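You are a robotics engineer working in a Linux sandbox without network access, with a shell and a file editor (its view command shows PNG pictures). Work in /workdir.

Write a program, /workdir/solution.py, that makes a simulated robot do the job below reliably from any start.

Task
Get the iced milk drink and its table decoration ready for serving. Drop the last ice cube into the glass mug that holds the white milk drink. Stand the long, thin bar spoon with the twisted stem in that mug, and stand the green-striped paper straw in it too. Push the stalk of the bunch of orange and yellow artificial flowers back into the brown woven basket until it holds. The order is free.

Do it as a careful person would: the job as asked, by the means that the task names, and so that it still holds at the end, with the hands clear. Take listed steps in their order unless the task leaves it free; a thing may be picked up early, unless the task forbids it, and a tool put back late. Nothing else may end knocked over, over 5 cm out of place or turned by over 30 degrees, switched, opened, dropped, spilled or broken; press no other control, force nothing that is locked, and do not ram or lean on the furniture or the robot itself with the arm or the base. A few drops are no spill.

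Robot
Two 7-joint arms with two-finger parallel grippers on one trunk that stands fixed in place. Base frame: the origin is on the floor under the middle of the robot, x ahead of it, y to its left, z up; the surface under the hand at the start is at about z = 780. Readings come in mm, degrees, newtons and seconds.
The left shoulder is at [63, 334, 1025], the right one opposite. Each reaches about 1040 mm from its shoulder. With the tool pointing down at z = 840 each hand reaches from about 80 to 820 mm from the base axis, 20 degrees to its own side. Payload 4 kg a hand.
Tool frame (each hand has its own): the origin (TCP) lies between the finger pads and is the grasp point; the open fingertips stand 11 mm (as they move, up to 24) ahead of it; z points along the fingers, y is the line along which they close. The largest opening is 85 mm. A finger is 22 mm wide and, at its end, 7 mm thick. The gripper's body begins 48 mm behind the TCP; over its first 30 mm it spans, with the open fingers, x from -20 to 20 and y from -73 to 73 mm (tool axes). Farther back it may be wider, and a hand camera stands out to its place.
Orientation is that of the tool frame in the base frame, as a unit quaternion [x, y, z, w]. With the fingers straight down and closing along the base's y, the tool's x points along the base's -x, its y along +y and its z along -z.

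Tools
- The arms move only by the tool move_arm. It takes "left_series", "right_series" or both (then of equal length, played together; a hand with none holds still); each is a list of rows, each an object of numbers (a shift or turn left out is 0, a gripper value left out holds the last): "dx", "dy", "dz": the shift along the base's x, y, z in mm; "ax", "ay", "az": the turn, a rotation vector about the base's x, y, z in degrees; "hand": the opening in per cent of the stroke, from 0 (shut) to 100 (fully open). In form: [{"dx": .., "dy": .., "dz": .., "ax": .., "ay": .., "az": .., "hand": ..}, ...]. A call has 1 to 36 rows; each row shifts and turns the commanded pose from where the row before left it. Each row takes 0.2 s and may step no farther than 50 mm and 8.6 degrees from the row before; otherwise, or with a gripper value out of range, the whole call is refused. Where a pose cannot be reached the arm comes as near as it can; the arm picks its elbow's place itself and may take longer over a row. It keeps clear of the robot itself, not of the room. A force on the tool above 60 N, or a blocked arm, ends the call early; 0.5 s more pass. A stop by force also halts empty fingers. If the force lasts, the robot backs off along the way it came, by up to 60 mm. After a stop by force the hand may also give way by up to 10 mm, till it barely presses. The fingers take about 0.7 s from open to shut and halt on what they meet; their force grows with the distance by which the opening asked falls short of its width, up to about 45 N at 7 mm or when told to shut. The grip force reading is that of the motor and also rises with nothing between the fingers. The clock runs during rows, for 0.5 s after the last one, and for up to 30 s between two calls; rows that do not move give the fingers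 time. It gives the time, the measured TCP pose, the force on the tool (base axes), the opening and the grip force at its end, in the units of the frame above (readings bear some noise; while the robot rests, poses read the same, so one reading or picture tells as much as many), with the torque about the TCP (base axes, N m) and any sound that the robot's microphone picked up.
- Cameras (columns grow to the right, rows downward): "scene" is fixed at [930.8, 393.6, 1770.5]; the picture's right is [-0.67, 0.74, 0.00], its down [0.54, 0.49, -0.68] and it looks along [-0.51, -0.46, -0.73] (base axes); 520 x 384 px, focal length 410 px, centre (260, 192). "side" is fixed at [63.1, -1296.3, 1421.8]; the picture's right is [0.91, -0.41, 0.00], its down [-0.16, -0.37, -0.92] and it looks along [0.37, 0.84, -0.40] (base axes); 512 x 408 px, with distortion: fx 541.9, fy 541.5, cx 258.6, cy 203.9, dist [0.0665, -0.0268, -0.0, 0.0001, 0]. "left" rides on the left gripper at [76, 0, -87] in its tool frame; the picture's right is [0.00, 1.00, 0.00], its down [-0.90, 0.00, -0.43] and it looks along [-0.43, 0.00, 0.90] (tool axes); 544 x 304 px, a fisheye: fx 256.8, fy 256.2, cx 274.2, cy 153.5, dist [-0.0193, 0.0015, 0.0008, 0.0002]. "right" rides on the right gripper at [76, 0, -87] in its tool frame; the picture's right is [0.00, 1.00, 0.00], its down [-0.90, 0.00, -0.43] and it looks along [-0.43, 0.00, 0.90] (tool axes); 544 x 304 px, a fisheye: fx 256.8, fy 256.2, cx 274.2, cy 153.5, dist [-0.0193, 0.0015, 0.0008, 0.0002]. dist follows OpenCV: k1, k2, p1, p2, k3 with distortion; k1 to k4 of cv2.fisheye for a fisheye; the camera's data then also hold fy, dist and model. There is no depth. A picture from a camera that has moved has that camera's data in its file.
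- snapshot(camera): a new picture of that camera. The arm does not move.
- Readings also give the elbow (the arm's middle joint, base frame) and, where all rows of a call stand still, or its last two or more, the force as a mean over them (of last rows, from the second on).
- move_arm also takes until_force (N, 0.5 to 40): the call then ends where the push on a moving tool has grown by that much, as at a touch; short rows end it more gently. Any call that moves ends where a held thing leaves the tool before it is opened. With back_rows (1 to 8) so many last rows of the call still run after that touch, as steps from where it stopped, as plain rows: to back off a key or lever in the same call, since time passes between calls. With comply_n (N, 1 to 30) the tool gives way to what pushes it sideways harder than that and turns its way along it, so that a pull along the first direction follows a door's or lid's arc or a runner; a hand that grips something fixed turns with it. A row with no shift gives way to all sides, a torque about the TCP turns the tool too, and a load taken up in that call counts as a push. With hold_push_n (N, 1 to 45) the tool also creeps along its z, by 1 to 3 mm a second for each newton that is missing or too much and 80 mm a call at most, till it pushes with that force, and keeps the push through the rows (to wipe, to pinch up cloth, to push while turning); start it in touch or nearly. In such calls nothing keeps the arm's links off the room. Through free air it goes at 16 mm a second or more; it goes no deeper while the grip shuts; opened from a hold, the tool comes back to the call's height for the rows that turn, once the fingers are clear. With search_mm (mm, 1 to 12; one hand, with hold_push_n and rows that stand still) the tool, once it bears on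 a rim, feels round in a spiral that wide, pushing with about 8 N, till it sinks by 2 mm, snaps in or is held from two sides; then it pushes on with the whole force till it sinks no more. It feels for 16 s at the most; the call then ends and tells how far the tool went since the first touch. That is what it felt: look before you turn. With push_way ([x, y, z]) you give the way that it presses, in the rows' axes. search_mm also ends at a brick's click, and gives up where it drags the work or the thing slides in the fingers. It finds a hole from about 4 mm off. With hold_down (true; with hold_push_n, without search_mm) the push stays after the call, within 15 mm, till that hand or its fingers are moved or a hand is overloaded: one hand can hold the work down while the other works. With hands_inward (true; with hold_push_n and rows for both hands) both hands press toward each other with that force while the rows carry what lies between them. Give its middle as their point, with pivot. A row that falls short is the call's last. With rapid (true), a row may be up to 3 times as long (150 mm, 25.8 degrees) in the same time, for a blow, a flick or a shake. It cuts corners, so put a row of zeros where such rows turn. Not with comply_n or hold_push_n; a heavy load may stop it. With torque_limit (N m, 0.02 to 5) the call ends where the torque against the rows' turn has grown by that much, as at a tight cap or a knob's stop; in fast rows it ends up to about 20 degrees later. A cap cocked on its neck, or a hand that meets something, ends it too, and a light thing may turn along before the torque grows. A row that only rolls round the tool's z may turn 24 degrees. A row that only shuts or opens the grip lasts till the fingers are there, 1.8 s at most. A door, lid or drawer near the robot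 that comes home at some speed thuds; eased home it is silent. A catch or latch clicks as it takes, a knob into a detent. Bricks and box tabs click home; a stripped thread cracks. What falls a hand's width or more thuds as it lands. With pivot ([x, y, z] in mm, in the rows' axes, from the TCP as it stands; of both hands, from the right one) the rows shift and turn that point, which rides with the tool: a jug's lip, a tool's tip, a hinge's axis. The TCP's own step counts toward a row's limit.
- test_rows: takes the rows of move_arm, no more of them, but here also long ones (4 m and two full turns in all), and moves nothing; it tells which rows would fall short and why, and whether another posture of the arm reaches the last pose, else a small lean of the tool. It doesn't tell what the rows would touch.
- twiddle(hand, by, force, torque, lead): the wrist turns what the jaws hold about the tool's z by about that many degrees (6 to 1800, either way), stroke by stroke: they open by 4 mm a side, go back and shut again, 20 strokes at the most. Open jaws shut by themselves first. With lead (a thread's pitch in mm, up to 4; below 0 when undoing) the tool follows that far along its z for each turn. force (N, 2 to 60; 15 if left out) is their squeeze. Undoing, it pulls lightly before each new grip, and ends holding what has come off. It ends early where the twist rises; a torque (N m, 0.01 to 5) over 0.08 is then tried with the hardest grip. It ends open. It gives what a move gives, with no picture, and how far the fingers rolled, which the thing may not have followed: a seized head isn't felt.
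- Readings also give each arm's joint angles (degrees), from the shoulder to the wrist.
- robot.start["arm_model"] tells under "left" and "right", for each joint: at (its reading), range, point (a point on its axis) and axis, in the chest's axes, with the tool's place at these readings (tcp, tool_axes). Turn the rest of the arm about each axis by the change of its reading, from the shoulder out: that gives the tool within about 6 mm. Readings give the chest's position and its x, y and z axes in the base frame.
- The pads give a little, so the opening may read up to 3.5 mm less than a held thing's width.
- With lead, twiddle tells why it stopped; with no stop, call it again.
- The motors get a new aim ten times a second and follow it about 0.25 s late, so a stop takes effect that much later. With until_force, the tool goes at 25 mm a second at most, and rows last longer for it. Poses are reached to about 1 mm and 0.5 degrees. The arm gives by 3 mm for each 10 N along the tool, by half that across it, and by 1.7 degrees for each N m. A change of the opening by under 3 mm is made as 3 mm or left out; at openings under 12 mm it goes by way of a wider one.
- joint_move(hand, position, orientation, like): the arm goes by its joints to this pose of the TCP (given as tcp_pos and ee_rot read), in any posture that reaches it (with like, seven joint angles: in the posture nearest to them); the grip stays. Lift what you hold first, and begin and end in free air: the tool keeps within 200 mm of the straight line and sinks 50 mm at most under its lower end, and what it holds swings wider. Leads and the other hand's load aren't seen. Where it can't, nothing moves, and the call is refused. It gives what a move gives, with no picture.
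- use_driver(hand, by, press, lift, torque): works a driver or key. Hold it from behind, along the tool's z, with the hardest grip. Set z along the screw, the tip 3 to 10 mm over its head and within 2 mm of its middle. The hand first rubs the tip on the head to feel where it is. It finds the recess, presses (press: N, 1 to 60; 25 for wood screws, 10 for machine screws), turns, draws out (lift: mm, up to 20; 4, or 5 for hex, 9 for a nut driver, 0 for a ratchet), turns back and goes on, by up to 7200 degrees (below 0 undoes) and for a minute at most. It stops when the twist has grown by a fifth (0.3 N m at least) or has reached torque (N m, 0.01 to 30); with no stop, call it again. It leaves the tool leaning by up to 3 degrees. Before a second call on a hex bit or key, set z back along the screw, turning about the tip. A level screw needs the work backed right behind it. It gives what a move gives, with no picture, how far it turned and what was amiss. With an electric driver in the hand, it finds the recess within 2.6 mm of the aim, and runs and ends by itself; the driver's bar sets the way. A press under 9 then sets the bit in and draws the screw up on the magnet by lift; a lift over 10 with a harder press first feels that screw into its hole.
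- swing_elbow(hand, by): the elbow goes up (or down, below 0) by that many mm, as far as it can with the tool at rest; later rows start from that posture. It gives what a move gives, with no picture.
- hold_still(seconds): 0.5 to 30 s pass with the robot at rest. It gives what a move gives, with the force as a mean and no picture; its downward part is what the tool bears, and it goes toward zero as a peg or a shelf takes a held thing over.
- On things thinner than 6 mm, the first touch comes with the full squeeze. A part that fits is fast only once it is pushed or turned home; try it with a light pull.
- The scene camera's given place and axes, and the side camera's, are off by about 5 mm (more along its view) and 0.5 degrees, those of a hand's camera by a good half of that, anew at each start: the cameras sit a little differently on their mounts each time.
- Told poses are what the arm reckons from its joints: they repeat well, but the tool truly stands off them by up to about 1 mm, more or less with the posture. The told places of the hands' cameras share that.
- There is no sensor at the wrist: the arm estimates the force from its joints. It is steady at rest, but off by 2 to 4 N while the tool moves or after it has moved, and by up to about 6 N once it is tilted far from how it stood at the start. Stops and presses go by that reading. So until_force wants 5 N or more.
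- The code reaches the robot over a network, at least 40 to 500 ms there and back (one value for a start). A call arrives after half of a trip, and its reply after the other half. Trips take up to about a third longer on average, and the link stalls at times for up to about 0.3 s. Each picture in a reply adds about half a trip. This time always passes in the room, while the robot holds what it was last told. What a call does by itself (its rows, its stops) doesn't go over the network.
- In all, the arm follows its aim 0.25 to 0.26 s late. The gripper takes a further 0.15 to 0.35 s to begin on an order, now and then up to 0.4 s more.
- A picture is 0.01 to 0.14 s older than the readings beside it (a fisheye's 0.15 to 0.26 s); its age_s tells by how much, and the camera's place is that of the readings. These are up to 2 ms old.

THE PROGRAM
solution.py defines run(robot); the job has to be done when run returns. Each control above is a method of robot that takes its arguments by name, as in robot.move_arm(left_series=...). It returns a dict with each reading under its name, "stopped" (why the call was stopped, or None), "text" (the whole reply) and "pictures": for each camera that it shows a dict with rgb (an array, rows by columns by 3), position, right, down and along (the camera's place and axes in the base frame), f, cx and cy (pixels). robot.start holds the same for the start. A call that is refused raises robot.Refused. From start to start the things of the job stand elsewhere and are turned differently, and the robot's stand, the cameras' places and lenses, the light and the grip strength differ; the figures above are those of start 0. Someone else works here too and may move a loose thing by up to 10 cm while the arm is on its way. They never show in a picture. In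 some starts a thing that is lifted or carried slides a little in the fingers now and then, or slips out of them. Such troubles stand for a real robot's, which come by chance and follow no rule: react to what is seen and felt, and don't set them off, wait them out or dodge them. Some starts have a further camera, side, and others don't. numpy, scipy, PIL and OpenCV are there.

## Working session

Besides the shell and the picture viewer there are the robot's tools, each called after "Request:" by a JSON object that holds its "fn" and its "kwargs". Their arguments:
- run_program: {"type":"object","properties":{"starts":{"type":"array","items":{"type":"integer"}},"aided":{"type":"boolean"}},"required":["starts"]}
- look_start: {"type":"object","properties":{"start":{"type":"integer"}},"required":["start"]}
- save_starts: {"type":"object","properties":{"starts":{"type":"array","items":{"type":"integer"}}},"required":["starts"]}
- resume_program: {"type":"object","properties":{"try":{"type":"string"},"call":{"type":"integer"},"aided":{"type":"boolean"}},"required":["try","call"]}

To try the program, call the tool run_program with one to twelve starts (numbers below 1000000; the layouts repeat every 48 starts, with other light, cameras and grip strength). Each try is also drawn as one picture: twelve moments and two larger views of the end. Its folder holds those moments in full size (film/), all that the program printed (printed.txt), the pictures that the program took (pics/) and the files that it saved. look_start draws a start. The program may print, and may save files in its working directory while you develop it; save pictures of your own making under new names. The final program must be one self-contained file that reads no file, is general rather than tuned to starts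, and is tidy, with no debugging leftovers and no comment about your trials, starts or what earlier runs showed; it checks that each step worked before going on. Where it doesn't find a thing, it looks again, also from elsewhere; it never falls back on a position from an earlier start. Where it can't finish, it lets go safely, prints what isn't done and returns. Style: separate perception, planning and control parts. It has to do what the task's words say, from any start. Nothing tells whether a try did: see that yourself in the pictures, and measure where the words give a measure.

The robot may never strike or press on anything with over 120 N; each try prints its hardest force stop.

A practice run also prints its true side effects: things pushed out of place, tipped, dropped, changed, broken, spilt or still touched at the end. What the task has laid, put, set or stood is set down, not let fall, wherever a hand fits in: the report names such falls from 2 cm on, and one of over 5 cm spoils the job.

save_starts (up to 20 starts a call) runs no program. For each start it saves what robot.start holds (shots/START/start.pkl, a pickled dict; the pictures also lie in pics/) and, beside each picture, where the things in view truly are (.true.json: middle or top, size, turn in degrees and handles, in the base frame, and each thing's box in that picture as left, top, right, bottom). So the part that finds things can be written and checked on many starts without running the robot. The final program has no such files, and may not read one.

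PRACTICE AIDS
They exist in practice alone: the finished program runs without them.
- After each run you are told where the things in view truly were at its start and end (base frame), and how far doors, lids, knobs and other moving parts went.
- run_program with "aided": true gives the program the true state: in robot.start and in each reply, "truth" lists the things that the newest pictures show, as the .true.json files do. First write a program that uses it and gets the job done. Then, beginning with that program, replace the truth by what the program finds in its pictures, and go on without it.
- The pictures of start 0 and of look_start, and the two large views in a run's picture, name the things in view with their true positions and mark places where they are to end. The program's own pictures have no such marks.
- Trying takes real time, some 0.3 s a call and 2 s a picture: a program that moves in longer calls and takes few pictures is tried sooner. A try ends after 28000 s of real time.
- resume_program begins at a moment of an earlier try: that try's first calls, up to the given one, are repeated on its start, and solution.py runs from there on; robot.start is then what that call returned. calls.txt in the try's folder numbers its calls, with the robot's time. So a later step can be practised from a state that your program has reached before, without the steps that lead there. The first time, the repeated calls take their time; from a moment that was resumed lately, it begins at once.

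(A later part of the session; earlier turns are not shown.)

View /workdir/runs/051_start106/film.png

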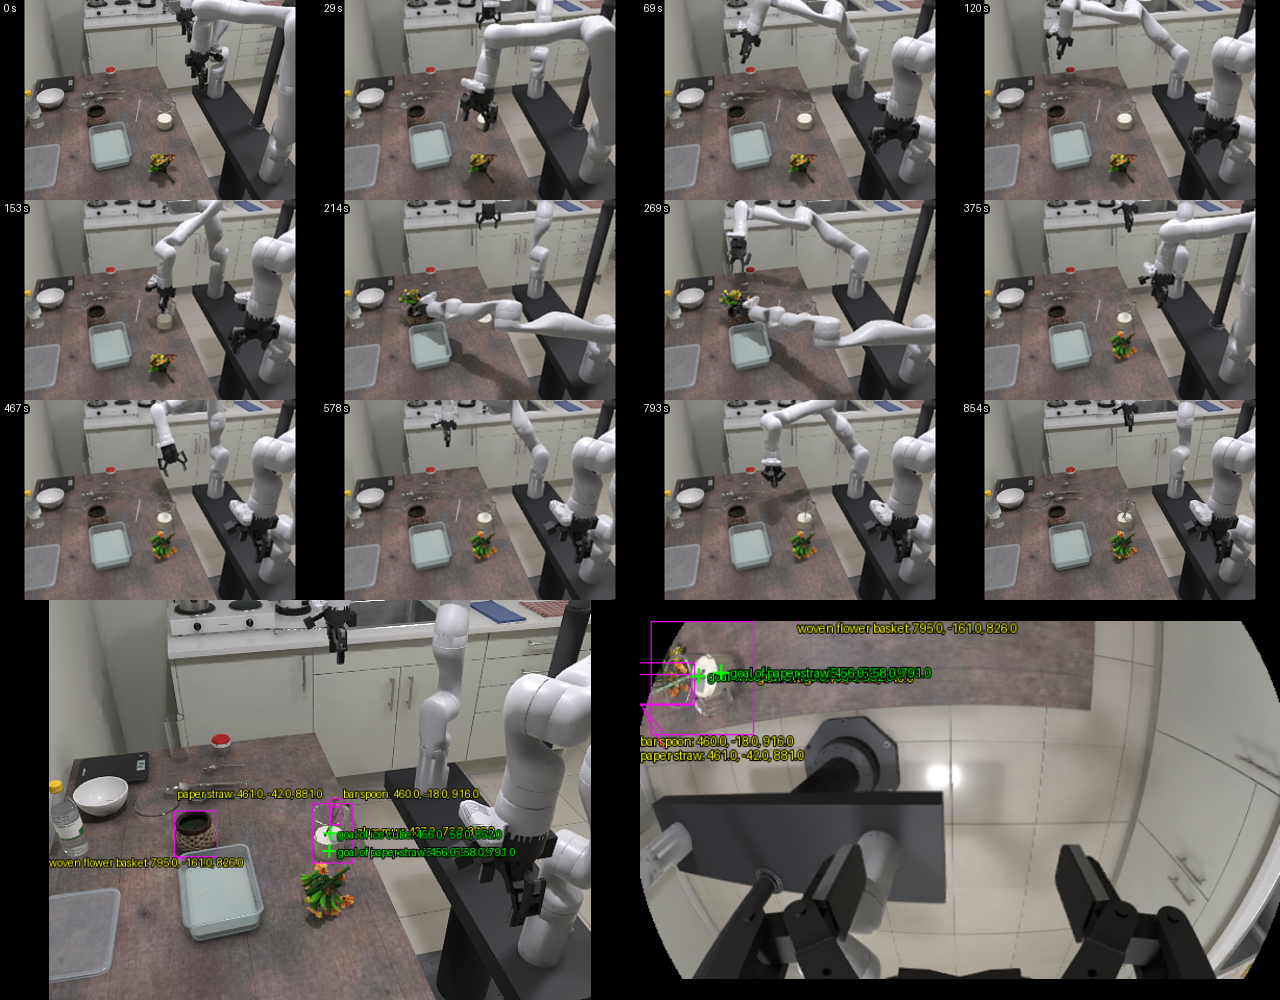

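```bash
cd /workdir; wc -l src/*.py solution.py; ls; ls runs | tail -20; cat dev/b.sh
```

```text
   145 src/a_head.py
   217 src/b_see.py
   295 src/b_t.py
   146 src/b_z.py
   252 src/c_plan.py
   192 src/c_task.py
   146 src/d_control.py
   492 src/e_job.py
  1956 solution.py
  3841 total
dev
pics
runs
shots
solution.py
src
start0
tmp
048_start101
048_start103
049_start100
049_start101
049_start102
049_start103
050_start100
050_start101
050_start102
050_start103
050_start110
050_start143
051_start100
051_start102
051_start104
051_start105
051_start106
051_start107
051_start108
051_start143
#!/bin/bash
# dev/b.sh aided | dev | final
cd /workdir
case $1 in
 aided) (cat src/*.py dev/devtools.py; echo; echo "find=true_find") > solution.py;;
 dev) cat src/*.py dev/devtools.py > solution.py;;
esac
```

```bash
cd /workdir; cat src/a_head.py src/b_see.py
```

```text
"""Serve the iced milk drink: ice cube, straw and bar spoon into the mug, flowers into the basket.

Lengths are in mm, angles in degrees, forces in N; places are in the robot's base frame.
The file has four parts: geometry, perception, planning and control, followed by the job itself.
"""
import itertools
import math
from contextlib import contextmanager, suppress
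from dataclasses import dataclass, field, replace
from functools import cached_property, partial

import cv2
import numpy as np
from scipy import ndimage, optimize
from scipy.spatial.transform import Rotation

TABLE = 780.0
UP = np.array([0.0, 0.0, 1.0])
NOTHING = np.zeros((0, 4))
HANDS = ("left", "right")
CAMERA_AT = np.array([76.0, 0.0, -87.0])
CAMERA_PITCH = 25.5

ICE_SIDE, ICE_HEIGHT = 25.0, 22.0
BOWL_RADIUS, BOWL_RIM, BOWL_FLOOR = 65.0, TABLE + 36, TABLE + 5
MUG_RADIUS, MUG_RIM, MUG_FLOOR = 44.0, TABLE + 132, TABLE + 11
MILK_RADIUS, MILK_LEVEL = 36.5, TABLE + 65
BASKET_RADIUS, BASKET_RIM, FOAM_LEVEL, HOLE_RADIUS = 42.0, TABLE + 93, TABLE + 62, 5.0
STICK_LENGTH, STICK_LEVEL = {"straw": 197.0, "spoon": 290.0}, TABLE + 3
STRAW_WIDTH = 6.0
STALK_RADIUS, STALK_LENGTH = 4.25, 50.0


class Trouble(Exception):
    """A step did not work out; the message says what was seen or felt."""


class Unreachable(Trouble):
    """An arm cannot get to any of the poses offered to it."""


class Missing(Trouble):
    """A thing is not found anywhere on the table."""


def other_hand(hand):
    return HANDS[1 - HANDS.index(hand)]


# ======================================================================================
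# Geometry
# ======================================================================================

def unit(v):
    v = np.asarray(v, float)
    return v / np.linalg.norm(v, axis=-1, keepdims=True)


def norm(v):
    return np.linalg.norm(v, axis=-1)


def heading(azimuth, rise=0.0):
    """Unit vector with this compass direction and this angle above the horizontal."""
    a, e = math.radians(azimuth), math.radians(rise)
    return np.array([math.cos(a) * math.cos(e), math.sin(a) * math.cos(e), math.sin(e)])


def azimuth_of(v):
    return math.degrees(math.atan2(v[1], v[0]))


def angle_between(a, b):
    return math.degrees(math.acos(np.clip(unit(a) @ unit(b), -1, 1)))


def at_height(p, z):
    return np.array([p[0], p[1], z])


def turn(axis, degrees):
    return Rotation.from_rotvec(unit(axis) * degrees, degrees=True).as_matrix()


def swing(a, b):
    """The least rotation that takes direction a to direction b."""
    return Rotation.align_vectors([b], [a])[0].as_matrix()


def frame(z, x):
    """Rotation matrix with this z axis, and its x axis as near to x as it can be."""
    z, x = unit(z), np.asarray(x, float)
    x = unit(x - z * (x @ z))
    return np.column_stack([x, np.cross(z, x), z])


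@dataclass
class Pose:
    p: np.ndarray
    R: np.ndarray = field(default_factory=lambda: np.eye(3))

    @staticmethod
    def placing(local, point, R):
        """The pose with orientation R that puts a point given in tool axes at a place in the room."""
        return Pose(np.asarray(point, float) - R @ np.asarray(local, float), R)

    @staticmethod
    def looking(eye, target, top):
        """The pose that puts the hand camera at eye, aimed at target, the picture's top toward top."""
        return Pose.placing(CAMERA_AT, eye, frame(target - eye, top) @ turn([0, 1, 0], CAMERA_PITCH))

    def to_room(self, local):
        return np.asarray(local, float) @ self.R.T + self.p

    def to_tool(self, point):
        return (np.asarray(point, float) - self.p) @ self.R

    def __mul__(self, local):
        return Pose(self.to_room(local.p), self.R @ local.R)

    def __getitem__(self, index):
        """One or some of many poses that are kept as stacks."""
        return Pose(self.p[index], self.R[index])

    def inverse(self):
        return Pose(-self.p @ self.R, self.R.T)

    @property
    def z(self):
        return self.R[:, 2]

    def shifted(self, by):
        return Pose(self.p + by, self.R)

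    def turned(self, R, about):
        return Pose(about + R @ (self.p - about), R @ self.R)

    def steps_to(self, goal, shift, angle):
        """Evenly spaced poses after this one up to goal, no farther apart than shift and angle."""
        vector = Rotation.from_matrix(goal.R @ self.R.T).as_rotvec()
        count = max(1, math.ceil(norm(goal.p - self.p) / shift), math.ceil(math.degrees(norm(vector)) / angle))
        return [Pose(self.p + (goal.p - self.p) * t, Rotation.from_rotvec(vector * t).as_matrix() @ self.R)
                for t in np.arange(1, count + 1) / count]


# ======================================================================================
# Perception
# ======================================================================================

WORKTOP = np.array([[190.0, -680.0], [1030.0, 680.0]])


def blur(image, sigma):
    return cv2.GaussianBlur(np.asarray(image, np.float32), (0, 0), sigma)


def ramp(values, low, high):
    return np.clip((values - low) / (high - low), 0, 1).astype(np.float32)


@dataclass
class Mounting:
    """What has been learnt of a hand camera: its error on the mount (shift, rotation vector) and its colour cast."""
    error: np.ndarray = field(default_factory=lambda: np.zeros(6))
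    cast: np.ndarray = field(default_factory=lambda: np.ones(3))


class View:
    """One picture of a hand camera, the geometry that goes with it, and maps of what its pixels look like."""

    FIELD = 1.03

    def __init__(self, picture, tool, opening, mounting):
        self.rgb, self.tool, self.opening, self.mounting = picture["rgb"], tool, opening, mounting
        self.focal = np.array([picture["f"], picture.get("fy", picture["f"])])
        self.centre = np.array([picture["cx"], picture["cy"]])
        self.lens = np.array(picture["dist"][:4], float)
        self.told = Pose(np.array(picture["position"], float), frame(picture["along"], picture["right"]))

    @property
    def eye(self):
        error = self.mounting.error
        return self.told * Pose(error[:3], Rotation.from_rotvec(error[3:], degrees=True).as_matrix())

    def bent(self, angle):
        return 1 + angle ** 2 * np.polyval(self.lens[::-1], angle ** 2)

    def project(self, points):
        local = self.eye.to_tool(points)
        radius = np.hypot(local[..., 0], local[..., 1]) + 1e-9
        angle = np.minimum(np.arctan2(radius, local[..., 2]), 1.5)
        return local[..., :2] * (angle * self.bent(angle) / radius)[..., None] * self.focal + self.centre

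    def rays(self, pixels):
        flat = (np.asarray(pixels, float) - self.centre) / self.focal
        angle = radius = norm(flat) + 1e-9
        for _ in range(4):
            angle = radius / self.bent(angle)
        return np.concatenate([flat * (np.sin(angle) / radius)[..., None], np.cos(angle)[..., None]], -1) @ self.eye.R.T

    def on_level(self, pixels, z):
        rays = self.rays(pixels)
        return self.eye.p + rays * (z - self.eye.p[2]) / rays[..., 2:]

    def sample(self, points, *maps):
        """How far each point is in plain view (0 to 1), followed by the values of the maps there."""
        pixels = self.project(points).astype(np.float32)
        table = pixels.reshape(-1, pixels.shape[-2], 2)
        return [cv2.remap(image, table, None, cv2.INTER_LINEAR).reshape(pixels.shape[:-1] + image.shape[2:])
                for image in (self.clear,) + maps]

    def sharpness(self, points):
        """How far this view counts at these points: 1 nearby, less from afar."""
        return 1 / (1 + (norm(points - self.eye.p) / 520) ** 6)

    @cached_property
    def clear(self):
        """1 where the room is seen, 0 on the fingers and outside the lens's circle."""
        rows, columns = np.indices(self.rgb.shape[:2])
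        mask = (norm((np.dstack([columns, rows]) - self.centre) / self.focal) < self.FIELD).astype(np.uint8)
        side, tip = self.opening / 2, 24 - 13 * (self.opening / 85) ** 2
        pad = [(11, side - 1, tip + 2), (11, side + 9, tip + 2), (11, side - 1, -16), (14, side + 15, -12)]
        knuckle = [(14, side + 2, -12), (14, side + 17, -12), (18, side + 32, -34), (18, side / 3 + 66, -70),
                   (18, max(side - 14, 7), -55)]
        for part, sign in itertools.product((pad, knuckle), (1, -1)):
            corners = [(x * front, y * sign, z) for x, y, z in part for front in (1, -1)]
            outline = cv2.convexHull(self.project(self.tool.to_room(corners)).round().astype(np.int32))
            cv2.fillConvexPoly(mask, outline, 0)
        return cv2.erode(mask, np.ones((3, 3), np.uint8), borderValue=0).astype(np.float32)

    @cached_property
    def colour(self):
        return (self.rgb / 255 / self.mounting.cast).astype(np.float32)

    @cached_property
    def light(self):
        """Logarithm of the brightness, to which shade and exposure only add a constant."""
        return np.log(self.rgb.mean(2, dtype=np.float32) / 255 + 0.04)

    @cached_property
    def dark(self):
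        return -self.light

    @cached_property
    def thin(self):
        """High on thin things, whether lighter or darker than what is behind them."""
        behind = cv2.medianBlur(((self.light + 3.3) * 75).astype(np.uint8), 17) / 75 - 3.3
        return blur(np.minimum(np.abs(blur(self.light, 0.6) - behind), 0.4), 0.8)

    @cached_property
    def detail(self):
        """The picture without its light and shade, in bytes."""
        return (128 + 127 * np.tanh((blur(self.light, 1) - blur(self.light, 8)) / 0.25)).astype(np.uint8)

    def tint(self, *weights):
        colour = blur(self.colour, 0.7)
        return colour @ np.float32(weights) / (colour.mean(2) + 0.04)

    @cached_property
    def green(self):
        return self.tint(-0.5, 1, -0.5)

    @cached_property
    def green_nearby(self):
        """High on all of the straw, also between its stripes."""
        return cv2.dilate(self.green, np.ones((5, 5), np.uint8))

    @cached_property
    def gleam(self):
        """High on steel and on the straw's stripes of both colours, low on the reddish table."""
        return self.light + 3 * self.green

    @cached_property
    def blue(self):
        return self.tint(-0.5, -0.5, 1)

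    @cached_property
    def frost(self):
        """Higher on ice than on milk, be that in the shade or overexposed."""
        return self.blue - 0.3 * self.light

    @cached_property
    def warm(self):
        return self.tint(1, -0.5, -0.5)

    @cached_property
    def bloom(self):
        """1 on orange and yellow, else 0."""
        bright = ramp(self.light - np.median(self.light), -0.7, -0.2)
        return bright * ramp(-self.blue, 0.22, 0.42) * ramp(self.tint(1, -1, 0), -0.28, -0.12)

    @cached_property
    def leaf(self):
        return ramp(self.green, 0.1, 0.25) * (1 - self.bloom)

    @cached_property
    def flowers(self):
        """Three maps in one: orange, yellow and green."""
        orange = self.bloom * ramp(self.tint(1, -1, 0), 0.05, 0.2)
        return np.dstack([orange, self.bloom - orange, self.leaf])


class Sheet:
    """A level grid of points, on which pictures are laid flat."""

    def __init__(self, low, high, pitch):
        self.low, self.pitch = np.asarray(low, float)[:2], pitch
        counts = np.ceil((np.asarray(high)[:2] - self.low) / pitch).astype(int) + 1
        self.xy = self.low + pitch * np.moveaxis(np.indices(counts), 0, -1)

    def at(self, z):
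        return np.dstack([self.xy, np.full(self.xy.shape[:2], z)])


def calibrate(views):
    """Learns a camera's colour cast from the table, and its error on the mount from the table's grain,
    which has to lie in the same place in all views."""
    mounting, sheet, half, reach = views[0].mounting, Sheet(*WORKTOP, 2.0), 16, 7
    table = sheet.at(TABLE)
    flats, tints = [], []
    for view in views:
        seen, light, rgb = view.sample(table, view.light, view.rgb)
        seen = (seen > 0.99) & (norm(table - view.eye.p) < 1.5 * (view.eye.p[2] - TABLE))
        grain = blur(light, 0.8) - blur(light, 4)
        flats.append((np.tanh(grain / 0.05), ndimage.minimum_filter(seen, 2 * (half + reach) + 1, mode="constant")))
        tints.append(np.log(rgb[seen] + 1.0) - np.log(rgb[seen] + 1.0).mean(1, keepdims=True))
    mounting.cast = np.exp(np.median(np.vstack(tints), 0))

    pairs = []
    for (a, (flat_a, seen_a)), (b, (flat_b, seen_b)) in itertools.combinations(zip(views, flats), 2):
        spots, shifts, weights = [], [], []
        for i, j in np.argwhere((seen_a & seen_b)[::12, ::12]) * 12:
            wide = half + reach
            match = cv2.matchTemplate(flat_b[i - wide:i + wide + 1, j - wide:j + wide + 1],
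                                      flat_a[i - half:i + half + 1, j - half:j + half + 1], cv2.TM_CCOEFF_NORMED)
            u, v = np.unravel_index(match.argmax(), match.shape)
            if match[u, v] < 0.45 or max(abs(u - reach), abs(v - reach)) == reach:
                continue
            top = match[u - 1:u + 2, v - 1:v + 2]
            slope = np.array([top[2, 1] - top[0, 1], top[1, 2] - top[1, 0]]) / 2
            twist = (top[0, 2] + top[2, 0] - top[0, 0] - top[2, 2]) / 4
            bend = np.array([[-np.diff(top[:, 1], 2)[0], twist], [twist, -np.diff(top[1], 2)[0]]])
            if np.linalg.eigvalsh(bend)[0] > 0.01:
                spots.append(table[i, j])
                shifts.append([*(sheet.pitch * (np.array([u, v]) - reach + np.linalg.solve(bend, slope))), 0])
                weights.append(np.linalg.cholesky(bend / (1.1 - match[u, v])))
        if spots:
            pairs.append((a, a.project(spots), b, b.project(np.add(spots, shifts)), np.array(weights)))

    def misfit(error):
        mounting.error = error
        apart = [np.einsum("ni,nij->nj", (a.on_level(in_a, TABLE) - b.on_level(in_b, TABLE))[:, :2], weights).ravel()
                 for a, in_a, b, in_b, weights in pairs]
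        return np.concatenate(apart + [error / [5, 5, 5, 0.7, 0.7, 0.7]])

    for scale in (2.0, 0.3):
        mounting.error = optimize.least_squares(misfit, mounting.error, loss="cauchy", f_scale=scale).x
    calibrate.info = sum(len(p[1]) for p in pairs), np.median(np.abs(misfit(mounting.error)))  # DEV
    for view in views:
        view.__dict__.pop("clear", None)
```

```bash
cd /workdir; cat src/b_t.py src/b_z.py
```

```text
@dataclass
class Cue:
    """A trait by which a thing is known: on a map of the view, points on the thing outdo points beside it.
    Both are stacks of point lists in the thing's own axes; the least of `on` is set against `rival` of `off`."""
    map: str
    on: list
    off: list = None
    scale: float = 0.1
    margin: float = 0.0
    rival: object = np.max

    def evidence(self, view, poses):
        """For each pose, the mean evidence (-1 to 1 a point) and the share of the points that is in view."""
        stack = np.array(self.on + (self.off or []), float)
        points = stack.reshape(-1, 3) @ poses.R.transpose(0, 2, 1) + poses.p[:, None]
        seen, values = (a.reshape(-1, *stack.shape[:2]) for a in view.sample(points, getattr(view, self.map)))
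        beside = self.rival(values[:, len(self.on):], 1) if self.off else 0
        lead = values[:, :len(self.on)].min(1) - beside - self.margin
        seen = seen.min(1) * view.sharpness(points.mean(1))[:, None]
        return (seen * lead / (np.abs(lead) + self.scale)).mean(1), seen.mean(1)


def judge(views, cues, poses, doubt=0.12, strictness=7.0):
    """How well each of many poses fits the views, up to 1. The weakest cues count most, and what is hardly seen
    scores low."""
    evidence, seen = np.sum([[cue.evidence(view, poses) for cue in cues] for view in views], 0).transpose(1, 0, 2)
    merits = (evidence + 0.25 * doubt) / (seen + doubt)
    return -np.log(np.exp(-strictness * merits).mean(0)) / strictness * (seen / (seen + doubt)).mean(0)


def varied(pose, changes):
    """Many poses: this one shifted and turned about its origin by each row of changes."""
    turns = Rotation.from_rotvec(changes[:, 3:], degrees=True).as_matrix()
    return Pose(pose.p + changes[:, :3], turns @ pose.R)


def sliding(shift, angle=0):
    """The changes by which a thing varies that stays on its level."""
    return np.diag([shift, shift, 0, 0, 0, angle])[[0, 1, 5] if angle else [0, 1]]


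def hinge(pose, height, axis, degrees):
    """The change that turns a pose about an axis through a point on its z axis."""
    return np.concatenate([np.cross(pose.z * height, axis) * math.radians(degrees), np.multiply(axis, degrees)])


def refine(views, cues, pose, spread, rounds=9, count=160):
    """The best score near a pose, and the pose that has it. Each row of spread is a change by which it may vary."""
    random = np.random.default_rng(0)
    mean, cover = np.zeros(len(spread)), np.eye(len(spread))
    for _ in range(rounds):
        draws = random.multivariate_normal(mean, cover, count)
        draws[0] = mean
        best = draws[np.argsort(-judge(views, cues, varied(pose, draws @ spread)))[:count // 8]]
        mean, cover = best.mean(0), 0.25 * cover + 0.75 * np.cov(best.T)
    found = varied(pose, mean[None] @ spread)
    return judge(views, cues, found)[0], found[0]


def best_fit(views, cues, guesses, spread, least, expected=None):
    """The best of the refined guesses, if it scores at least so much. Being where it is expected counts for it."""
    fits = [refine(views, cues, guess, spread) for guess in guesses + ([expected] if expected else [])]
    best_fit.fits = sorted(fits, key=lambda fit: -fit[0])  # DEV
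    if expected:
        fits = [(score + 0.1 * (norm(pose.p - expected.p) < 12), pose) for score, pose in fits]
    score, pose = max(fits, key=lambda fit: fit[0], default=(-1, None))
    return pose if score >= least else None


def region(around, reach):
    """The corners of the part of the table that is searched."""
    return WORKTOP if around is None else np.clip([around[:2] - reach, around[:2] + reach], *WORKTOP)


def likely_spots(views, cues, z, around, count=6):
    """Places on a level at which rough cues fit best."""
    points = Sheet(*region(around, 140), 5.0).at(z)
    batches = np.array_split(points.reshape(-1, 3), 1 + points.size // 9000)
    scores = np.concatenate([judge(views, cues, Pose(p, np.eye(3)[None])) for p in batches]).reshape(points.shape[:2])
    peaks = (scores == ndimage.maximum_filter(scores, 9)) & (scores > 0)
    return points[peaks][np.argsort(-scores[peaks])[:count]]


def scan(views, cues, spot, reach, yaws=(0,), pitch=3.0):
    """The pose that fits best of a lattice around a spot."""
    steps = np.arange(-reach, reach + 1, pitch)
    poses = varied(Pose(spot), np.array([(x, y, 0, 0, 0, yaw) for x in steps for y in steps for yaw in yaws]))
    return poses[judge(views, cues, poses).argmax()]


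def ring(radius, z=0.0, count=32):
    angles = np.linspace(0, 2 * np.pi, count, endpoint=False)
    return np.column_stack([radius * np.cos(angles), radius * np.sin(angles), np.full(count, z)])


def square(side, z=0.0):
    edge = np.column_stack([np.full(5, side / 2), np.linspace(-8, 8, 5), np.full(5, z)])
    return np.vstack([edge @ turn(UP, angle) for angle in range(0, 360, 90)])


def along(low, high, aside=0.0, count=24):
    return np.column_stack([np.zeros(count), np.full(count, aside), np.linspace(low, high, count)])


def oval(middle, length, width, grown):
    x, y, z = ring(1, 0, 20).T
    return np.column_stack([z, y * (width / 2 + grown), middle + x * (length / 2 + grown)])


# Mug, basket and ice cube ---------------------------------------------------------------

def with_handle(views, mug):
    """The mug turned to its handle, if several views show that: a faint bar of glass with a dark spot at its bend."""
    bar, bend = np.linspace([54, 0, -19], [84, 0, -26], 8), np.linspace([79, 0, -23], [86, 0, -30], 4)
    cues = [Cue(name, [part], [part + [0, aside, 0] for aside in (-15, 15)], scale)
            for name, part, scale in (("thin", bar, 0.04), ("dark", bend, 0.15))]
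    found = scan(views, cues, mug.p, 0, range(0, 360, 3))
    return found if len(views) > 1 and judge(views, cues, found[None])[0] > 0.19 else None


def find_mug(views, around, expected):
    """The middle of the mug's rim, x toward the handle. It is a bright disc of milk below a thin bright ring."""
    milk, floor = MILK_LEVEL - MUG_RIM, MUG_FLOOR - MUG_RIM
    rough = [Cue("light", [ring(MILK_RADIUS - 6, milk, 12)], [ring(MILK_RADIUS + 6, milk, 12)], 0.25)]
    cues = [Cue("light", [ring(MILK_RADIUS - gap, milk)], [ring(MILK_RADIUS + gap, z) for z in (milk, floor)], 0.15,
                rival=np.min) for gap in (2, 5)]
    cues += [Cue("light", [ring(MUG_RADIUS)], [ring(MUG_RADIUS - 4), ring(MUG_RADIUS + 4)], 0.06, rival=np.mean)]
    guesses = [scan(views, cues, spot, 12) for spot in likely_spots(views, rough, MUG_RIM, around)]
    mug = best_fit(views, cues, guesses, sliding(1.5), 0.42, expected)
    return mug and Pose(mug.p, (with_handle(views, mug) or expected or mug).R)


def hole_cues():
    return [Cue("dark", [ring(HOLE_RADIUS - gap, 0, 16)], [ring(HOLE_RADIUS + gap, 0, 16)], 0.15) for gap in (1.5, 4)]


def find_basket(views, around, expected):
    """The mouth of the basket's hole. The basket is a reddish brown rim above green foam with a black hole in it."""
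    rim = BASKET_RIM - FOAM_LEVEL
    rough = [Cue("green", [ring(16, 0, 12)], None, 0.08, 0.05),
             Cue("warm", [ring(BASKET_RADIUS, rim, 12)], [ring(16, 0, 12)], 0.15, 0.1),
             Cue("blue", [ring(16, 0, 12), ring(BASKET_RADIUS, rim, 12)], None, 0.1, -0.3)]
    cues = rough + hole_cues() + [Cue("dark", [ring(BASKET_RADIUS, rim)], [ring(BASKET_RADIUS + 22, rim)], 0.2)]
    guesses = [scan(views, cues, spot, 27) for spot in likely_spots(views, rough, FOAM_LEVEL, around)]
    return best_fit(views, cues, guesses, sliding(1.5), 0.31, expected)


def hole_in_slit(view, expected):
    """The basket's hole, as the hand that holds the bunch sees it between its shut fingers."""
    view.clear = np.ones_like(view.light)
    return best_fit([view], hole_cues(), [scan([view], hole_cues(), expected.p, 10, pitch=1.0)], sliding(0.5), 0.61)


def find_bowl(views, cube):
    """The glass bowl is a thin dark ring around the cube."""
    beside = [ring(BOWL_RADIUS + gap, 0, 48) for gap in (-4, 4)]
    cues = [Cue("dark", [ring(BOWL_RADIUS, 0, 48)], beside, 0.06, rival=np.mean)]
    return best_fit(views, cues, [scan(views, cues, at_height(cube.p, BOWL_RIM), 54)], sliding(1.5), 0.22)


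def find_ice(views, around, expected):
    """The middle of the cube, a pale, bluish box. In the bowl its x axis is the one that points most to the wall."""
    ends = (ICE_HEIGHT / 2 - 1, 1 - ICE_HEIGHT / 2)
    rough = [Cue(name, [ring(7, 0, 8)], [ring(26, 0, 8)], scale) for name, scale in (("light", 0.15), ("blue", 0.08))]
    cues = [Cue(name, [square(ICE_SIDE - 2 * gap, z) for z in ends], [square(ICE_SIDE + 2 * gap, z) for z in ends],
                scale, rival=np.min)
            for name, gap, scale in (("light", 1.8, 0.15), ("light", 4, 0.15), ("blue", 4, 0.04))]
    cues += [Cue("blue", [ring(6, 5, 12)], None, 0.02, 0.07)]
    level = expected.p[2] if expected else BOWL_FLOOR + ICE_HEIGHT / 2
    guesses = [scan(views, cues, spot, 9, range(0, 90, 15)) for spot in likely_spots(views, rough, level, around, 8)]
    cube = best_fit(views, cues, guesses, sliding(1.5, 7), 0.4, expected)
    if not cube:
        return None
    fits = best_fit.fits  # DEV
    if expected and norm(cube.p - expected.p) < 12:
        outward = expected.R[:, 0]
    else:
        bowl = find_bowl(views, cube)
        level, outward = (BOWL_FLOOR if bowl else TABLE) + ICE_HEIGHT / 2, cube.p - (bowl or cube).p
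    best_fit.fits = fits  # DEV
    turns = [cube.R @ turn(UP, angle) for angle in range(0, 360, 90)]
    return Pose(at_height(cube.p, level), max(turns, key=lambda R: R[:, 0] @ outward))


def floating_ice(views, mug):
    """Whether the cube is in the mug: a bluish square on the milk, or a dark one where that is overexposed."""
    for view, (name, scale, margin) in itertools.product(views, (("frost", 0.02, 0.015), ("dark", 0.05, 0.04))):
        cues = [Cue(name, [square(ICE_SIDE - 2 * gap)], [square(ICE_SIDE + 2 * gap)], scale, margin) for gap in (2, 4)]
        guess = scan([view], cues, at_height(mug.p, MILK_LEVEL), 21, range(0, 90, 15))
        if best_fit([view], cues, [guess], sliding(1.5, 7), 0.3):
            return True
    return False


# Straw and spoon: the origin is the foot (the spoon's bowl), z runs along the stick ------

def lines_on_table(views, name, length, around, count=30):
    """Middles and directions of the best thin ridges of a map that lie on the table and are so long."""
    sheet = Sheet(*region(around, 300), 1.5)
    points, total, weight = sheet.at(STICK_LEVEL), 0, 0.1
    for view in views:
        seen, values = view.sample(points, getattr(view, name))
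        seen = cv2.erode(seen, np.ones((7, 7))) * view.sharpness(points)
        total, weight = total + seen * (values - blur(values * seen, 25) / (blur(seen, 25) + 1e-6)), weight + seen
    image, side = (total / weight).astype(np.float32), int(norm(points.shape[:2]))
    lines = []
    for angle in np.arange(0, 180, 1.5):
        axes = turn(UP, angle)[:2, :2]
        corner = np.array(image.shape) / 2 - axes @ [side / 2, side / 2]
        turned = cv2.warpAffine(image, np.column_stack([axes[::-1, ::-1], corner[::-1]]), (side, side),
                                flags=cv2.INTER_LINEAR | cv2.WARP_INVERSE_MAP)
        turned = cv2.blur(turned, (1, 21))
        ridge = turned - np.maximum(np.roll(turned, 4, 1), np.roll(turned, -4, 1))
        ridge = cv2.blur(ridge / (np.abs(ridge) + 0.06), (1, int(length / sheet.pitch)))
        for _ in range(3):
            _, value, _, (j, i) = cv2.minMaxLoc(ridge)
            middle = sheet.low + sheet.pitch * (corner + axes @ [i, j])
            lines.append((value, at_height(middle, STICK_LEVEL), heading(angle)))
            ridge[max(0, i - 100):i + 100, max(0, j - 8):j + 8] = 0
    kept = []
    for _, middle, way in sorted(lines, key=lambda line: -line[0]):
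        if all(norm(np.cross(middle - m, w)) > 12 or norm(middle - m) > length or abs(way @ w) < 0.97 for m, w in kept):
            kept.append((middle, way))
    return kept[:count]


def lying_cues(name):
    """The straw is a bright green line that ends; the spoon is a glinting grey line between a bowl and a disc."""
    length = STICK_LENGTH[name]
    if name == "straw":
        ends = [np.vstack([along(gap, gap * 3, 0, 4), along(length - gap, length - gap * 3, 0, 4)]) for gap in (2, -2)]
        lines = {aside: along(4, length - 4, aside, 36) for aside in (-6, -1, 0, 1, 6)}
        return [Cue("green", [lines[0]], [lines[-6], lines[6]], 0.04, 0.04),
                Cue("gleam", [lines[-1], lines[1]], [lines[-6], lines[6]], 0.3),
                Cue("gleam", ends[:1], ends[1:], 0.5)]
    cues = [Cue("gleam", [along(start, start + 75)], [along(start, start + 75, aside)], 0.1)
            for start in (43, 118, 193) for aside in (-5, 5)]
    stem = [along(50 + ahead, 250 + ahead, aside, 36) for ahead in (0, 4, 8) for aside in (-1.5, 1.5)]
    cues += [Cue("green", [along(50, 250, 9, 36)], stem, 0.02, -0.095)]
    return cues + [Cue("green", [oval(*shape, -gap)], [oval(*shape, gap)], 0.02)
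                   for shape in ((20, 38, 24), (length - 8, 17, 16)) for gap in (2.5, 4.5)]


def find_stick(name, views, around, expected):
    """A stick that lies on the table."""
    cues, steps = lying_cues(name), np.arange(-90, 91, 3.0)[:, None] - STICK_LENGTH[name] / 2
    guesses = []
    for middle, way in lines_on_table(views, *(("green", 180) if name == "straw" else ("gleam", 220)), around):
        for ahead in (way, -way):
            if not expected or ahead @ expected.z > -0.9:
                feet, R = middle + ahead * steps, frame(ahead, UP)
                scores = judge(views, cues, Pose(feet, R[None]))
                guesses.append((scores.max(), Pose(feet[scores.argmax()], R)))
    guesses = [pose for _, pose in sorted(guesses, key=lambda guess: -guess[0])[:5]]
    return best_fit(views, cues, guesses, sliding(2, 0.7), 0.22 if name == "straw" else 0.3, expected)


def shaft_cues(name, low, high):
    """A stick in the air is a thin line before any background, and the straw a green one."""
    ends = np.linspace(low, high, 4)
    maps = [("thin", 0.04, 0.01)] + [("green", 0.03, 0.0)] * (name == "straw")
    return [Cue(map_name, [along(a, b)], [along(a, b) + aside for aside in ring(9, 0, 4)], scale, margin, np.mean)
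            for a, b in zip(ends, ends[1:]) for map_name, scale, margin in maps]


def held_stick(name, view, expected, hold):
    """A stick that the other hand holds so far from its foot: it may have turned between the pads."""
    across, cues = expected.R[:, 1], shaft_cues(name, 10, hold - 30)
    pivot, deep = expected.to_room([0, 0, hold]), np.cross(across, expected.z)
    tries = [(angle, expected.turned(turn(across, angle), pivot).shifted(deep * shift))
             for angle in np.arange(-70, 70.1, 0.5) for shift in range(-8, 9, 2)]
    poses = Pose(np.array([pose.p for _, pose in tries]), np.array([pose.R for _, pose in tries]))
    best = poses[(judge([view], cues, poses) - 0.004 * np.minimum(np.abs([a for a, _ in tries]), 25)).argmax()]
    ways = np.array([hinge(best, hold, across, 0.5), [*np.cross(across, best.z), 0, 0, 0]])
    return best_fit([view], cues, [best], ways, 0.18, expected)


def standing_stick(name, views, mug, expected):
    """A stick that stands in the mug and leans on its rim: a thin line that is green, or else dark on the milk."""
    feet = np.vstack([ring(radius, MUG_FLOOR - MUG_RIM, radius) for radius in (29, 20, 10)])
    feet, rests = np.moveaxis(list(itertools.product(feet, ring(MUG_RADIUS - 6, 0, 120))), 1, 0)
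    z = unit(rests - feet)
    y = unit(np.cross(UP, z))
    poses = Pose(mug.p + feet, np.stack([np.cross(y, z), y, z], -1))[z[:, 2] < 0.98]
    cues = shaft_cues(name, 110, STICK_LENGTH[name] - 12)
    if name == "straw":
        cues += [Cue("green_nearby", [along(low, low + 55)], None, 0.02, 0.085) for low in (70, 125)]
    else:
        cues += [Cue("dark", [along(68, 100)], [along(68, 100, aside)], 0.1, 0.15) for aside in (-6, 6)]
        cues += [Cue("green", [along(70, 190, 9)], [along(70 + up, 190 + up) for up in (0, 4, 8)], 0.02, -0.07)]
    scores = np.concatenate([judge(views, cues, poses[part]) for part in np.array_split(np.arange(len(poses.p)), 8)])
    spread = np.diag([1.5, 1.5, 0, 0.7, 0.7, 0])[[0, 1, 3, 4]]
    return best_fit(views, cues, [poses[i] for i in np.argsort(-scores)[:3]], spread, 0.13, expected)


# The bunch: the origin is the stalk's tip, z runs along the stalk; its parts are balls (x, y, z, radius)

BUNCH_PARTS = {
    "orange": [(55, -26, 106, 9), (70, -33, 107, 8), (73, -17, 105, 10), (57, -12, 105, 10), (48, 7, 99, 7),
               (83, 14, 80, 5), (91, 20, 90, 4), (72, 20, 84, 8), (85, 26, 87, 5), (74, 30, 87, 7), (39, 19, 101, 7),
               (15, 18, 94, 13), (34, 64, 89, 7), (25, 58, 100, 8), (23, 72, 80, 8), (11, 68, 89, 9),
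               (-11, 56, 94, 14), (-10, 46, 115, 7), (-25, 55, 95, 13), (-26, 47, 111, 9), (-57, 29, 116, 8),
               (-64, 12, 103, 13)],
    "yellow": [(17.4, -8.5, 139.3, 11), (-58, -11, 105, 9), (-21, -43, 111, 4), (42, -14, 115, 8.5), (38, 3, 109, 7),
               (27, 3, 134, 7), (38, 13, 118, 9), (30, 17, 133, 6), (15, 11, 133, 10), (-40, 37, 128, 9)],
    "leaf": [(-25, -8, 91, 15), (-47, -16, 93, 11), (-11, -35, 102, 13), (-10, -48, 104, 9), (5, -26, 97, 16),
             (22, -28, 95, 11), (6, 1, 77, 19), (77, 15, 97, 4), (63, 16, 92, 7), (37, 20, 86, 14), (12, 49, 97, 9),
             (9, 37, 94, 10), (-14, 37, 100, 12), (-27, 40, 87, 18), (-21, 19, 84, 17), (-46, 9, 107, 10),
             (-50, 9, 93, 19)] + [(0, 0, z, STALK_RADIUS) for z in np.arange(4, STALK_LENGTH + 4, 6.5)]}
BUNCH = np.vstack(list(BUNCH_PARTS.values()))
BLOOMS = BUNCH[BUNCH[:, 2] > STALK_LENGTH + 10]
BUNCH_MIDDLE = np.array([5.0, 12.0, 100.0])
CROWN, CROWN_ROW = np.array(BUNCH_PARTS["yellow"][0][:3]), -30.0


class Flowers:
    """The orange, yellow and green of one view around a place, to be compared with the balls of the bunch."""

    COLOURS = np.repeat(np.float32([[0.75, 0.1, 0], [0, 0.8, 0.15], [0, 0, 0.9]]),
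                        [len(balls) for balls in BUNCH_PARTS.values()], 0)

    def __init__(self, view, place, pitch):
        self.eye, self.pitch = view.eye.p, pitch
        distance = norm(place - self.eye)
        step, half = view.focal[0] * pitch / max(distance, 120), view.focal[0] * math.asin(min(1, 135 / distance))
        low, high = np.clip(view.project(place) + [[-half], [half]], 0, view.rgb.shape[1::-1])
        self.rays = view.rays(Sheet(low, high, step).xy).astype(np.float32)
        self.seen, self.colours = view.sample(self.eye + self.rays, blur(view.flowers, step / 3))

    def painted(self, pose):
        centres = (pose.to_room(BUNCH[:, :3]) - self.eye).astype(np.float32)
        order = np.argsort(norm(centres))
        ahead = np.maximum(self.rays @ centres[order].T, 0)
        aside = np.sqrt(np.maximum((centres[order] ** 2).sum(1) - ahead ** 2, 0))
        passing = np.clip(0.5 + (aside - np.float32(BUNCH[order, 3])) / (1.3 * self.pitch), 0, 1).cumprod(-1)
        return -np.diff(passing, prepend=np.float32(1)) @ self.COLOURS[order]

    def misfit(self, pose, smear):
        return blur((self.painted(pose) - self.colours) * self.seen[..., None], 0.1 + smear / self.pitch).ravel()

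    def overlap(self, pose):
        painted, colours = (image * self.seen[..., None] for image in (self.painted(pose), self.colours))
        return np.array([2 * (painted * colours).sum(), (painted ** 2 + colours ** 2).sum() + 10])


def match_bunch(sights, guess, spread, smear):
    """Gauss-Newton fit of the bunch near a guess; gives the overlap (up to 1) and the pose."""
    def misfit(x):
        pose = varied(guess, x[None] @ spread)[0]
        return np.concatenate([sight.misfit(pose, smear) * (1 + smear / 4) for sight in sights] + [x])

    x, nudges = np.zeros(len(spread)), 0.7 / norm(spread)
    for _ in range(8):
        here = misfit(x)
        slopes = np.column_stack([misfit(x + nudge) - here for nudge in np.diag(nudges)]) / nudges
        x = x - 1.3 * np.linalg.solve(slopes.T @ slopes, slopes.T @ here)
    pose = varied(guess, x[None] @ spread)[0]
    shared, total = sum(sight.overlap(pose) for sight in sights)
    return shared / total, pose


def nearest_views(views, place, count=3):
    return sorted(views, key=lambda view: view.sample(place + ring(60))[0].mean() ** 2 / norm(place - view.eye.p))[-count:]


def bunch_spread(pose, views):
    """The changes by which the bunch varies: about its tip where it stands, on the table's level where it lies.
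    One view alone does not tell how high it stands."""
    if stands(pose):
        return np.diag([4, 4, 4 if len(views) > 1 else 0.02, 4, 4, 4])
    return np.vstack([np.diag([15, 15, 1, 0, 0, 0])[:3], hinge(pose, 80, UP, 10), hinge(pose, 0, pose.z, 8),
                      hinge(pose, 0, unit(np.cross(pose.z, UP)), 2)])


def follow_bunch(views, pose, least):
    """The bunch near a pose, if the views bear it out."""
    for pitch, smear in ((6, 9), (3, 0)):
        middle = pose.to_room(BUNCH_MIDDLE)
        sights = [Flowers(view, middle, pitch) for view in nearest_views(views, middle)]
        score, pose = match_bunch(sights, pose, bunch_spread(pose, views), smear)
    best_fit.fits = [(score, pose)]  # DEV
    return pose if score >= least else None


def lying_bunch(middle, azimuth, roll):
    """The pose in which the bunch rests on the stalk's tip and on its lowest blooms."""
    rise = np.degrees(np.arctan2(BLOOMS[:, 3] - BLOOMS[:, :3] @ heading(roll) - STALK_RADIUS, BLOOMS[:, 2])).max()
    R = frame(heading(azimuth, rise), UP) @ turn(UP, -roll)
    return Pose(at_height(middle - R @ BUNCH_MIDDLE, STICK_LEVEL), R)


def standing_bunch(middle, yaw):
    """The pose in which the bunch stands in the basket."""
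    return Pose(at_height(middle - turn(UP, yaw) @ BUNCH_MIDDLE, FOAM_LEVEL - 36), turn(UP, yaw))


def find_bunch(views, around, expected):
    """The bunch is a heap of orange, yellow and green; it lies on the table or stands in the basket."""
    found = expected and follow_bunch(views, expected, 0.72)
    if found:
        return found
    rough = [Cue(name, [np.vstack([ring(20, 0, 6), ring(45, 0, 10)])], None, 0.3) for name in ("bloom", "leaf")]
    angles, fits = range(0, 360, 30), []
    starts = [[lying_bunch(spot, azimuth, roll) for azimuth in angles for roll in angles]
              for spot in likely_spots(views, rough, TABLE + 60, around, 2)]
    starts += [[standing_bunch(spot, yaw) for yaw in angles]
               for spot in likely_spots(views, rough, FOAM_LEVEL + 65, around, 1) if len(views) > 1]
    for guesses in starts:
        middle = guesses[0].to_room(BUNCH_MIDDLE)
        sights = [Flowers(view, middle, 9) for view in nearest_views(views, middle)]
        guesses.sort(key=lambda pose: sum((sight.misfit(pose, 12) ** 2).sum() for sight in sights))
        fits += [match_bunch(sights, pose, bunch_spread(pose, views), 9) for pose in guesses[:6]]
    _, pose = max(fits, key=lambda fit: fit[0], default=(0, None))
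    return pose and follow_bunch(views, pose, 0.7)


def sits_as_before(before, view):
    """Whether the bunch sits in the hand as it did: its details can be followed from one view to the other and back."""
    flowers = (blur(before.flowers.sum(2), 3) > 0.75).astype(np.uint8)
    start = spots = cv2.goodFeaturesToTrack(before.detail, 150, 0.02, 9, mask=flowers)
    if start is None:
        return False
    for a, b in ((before, view), (view, before)):
        spots = cv2.calcOpticalFlowPyrLK(a.detail, b.detail, spots, None)[0]
    trace("followed", (norm(spots - start) < 1.5).mean())  # DEV
    return (norm(spots - start) < 1.5).mean() > 0.3


FINDERS = {"mug": find_mug, "basket": find_basket, "ice": find_ice, "bunch": find_bunch,
           "spoon": partial(find_stick, "spoon"), "straw": partial(find_stick, "straw")}


def middle_of(name, pose):
    return pose.to_room(BUNCH_MIDDLE if name == "bunch" else [0, 0, STICK_LENGTH.get(name, 0) / 2])


def stands(pose):
    """Whether a stick or the bunch is about upright."""
    return pose.z[2] > 0.75
```

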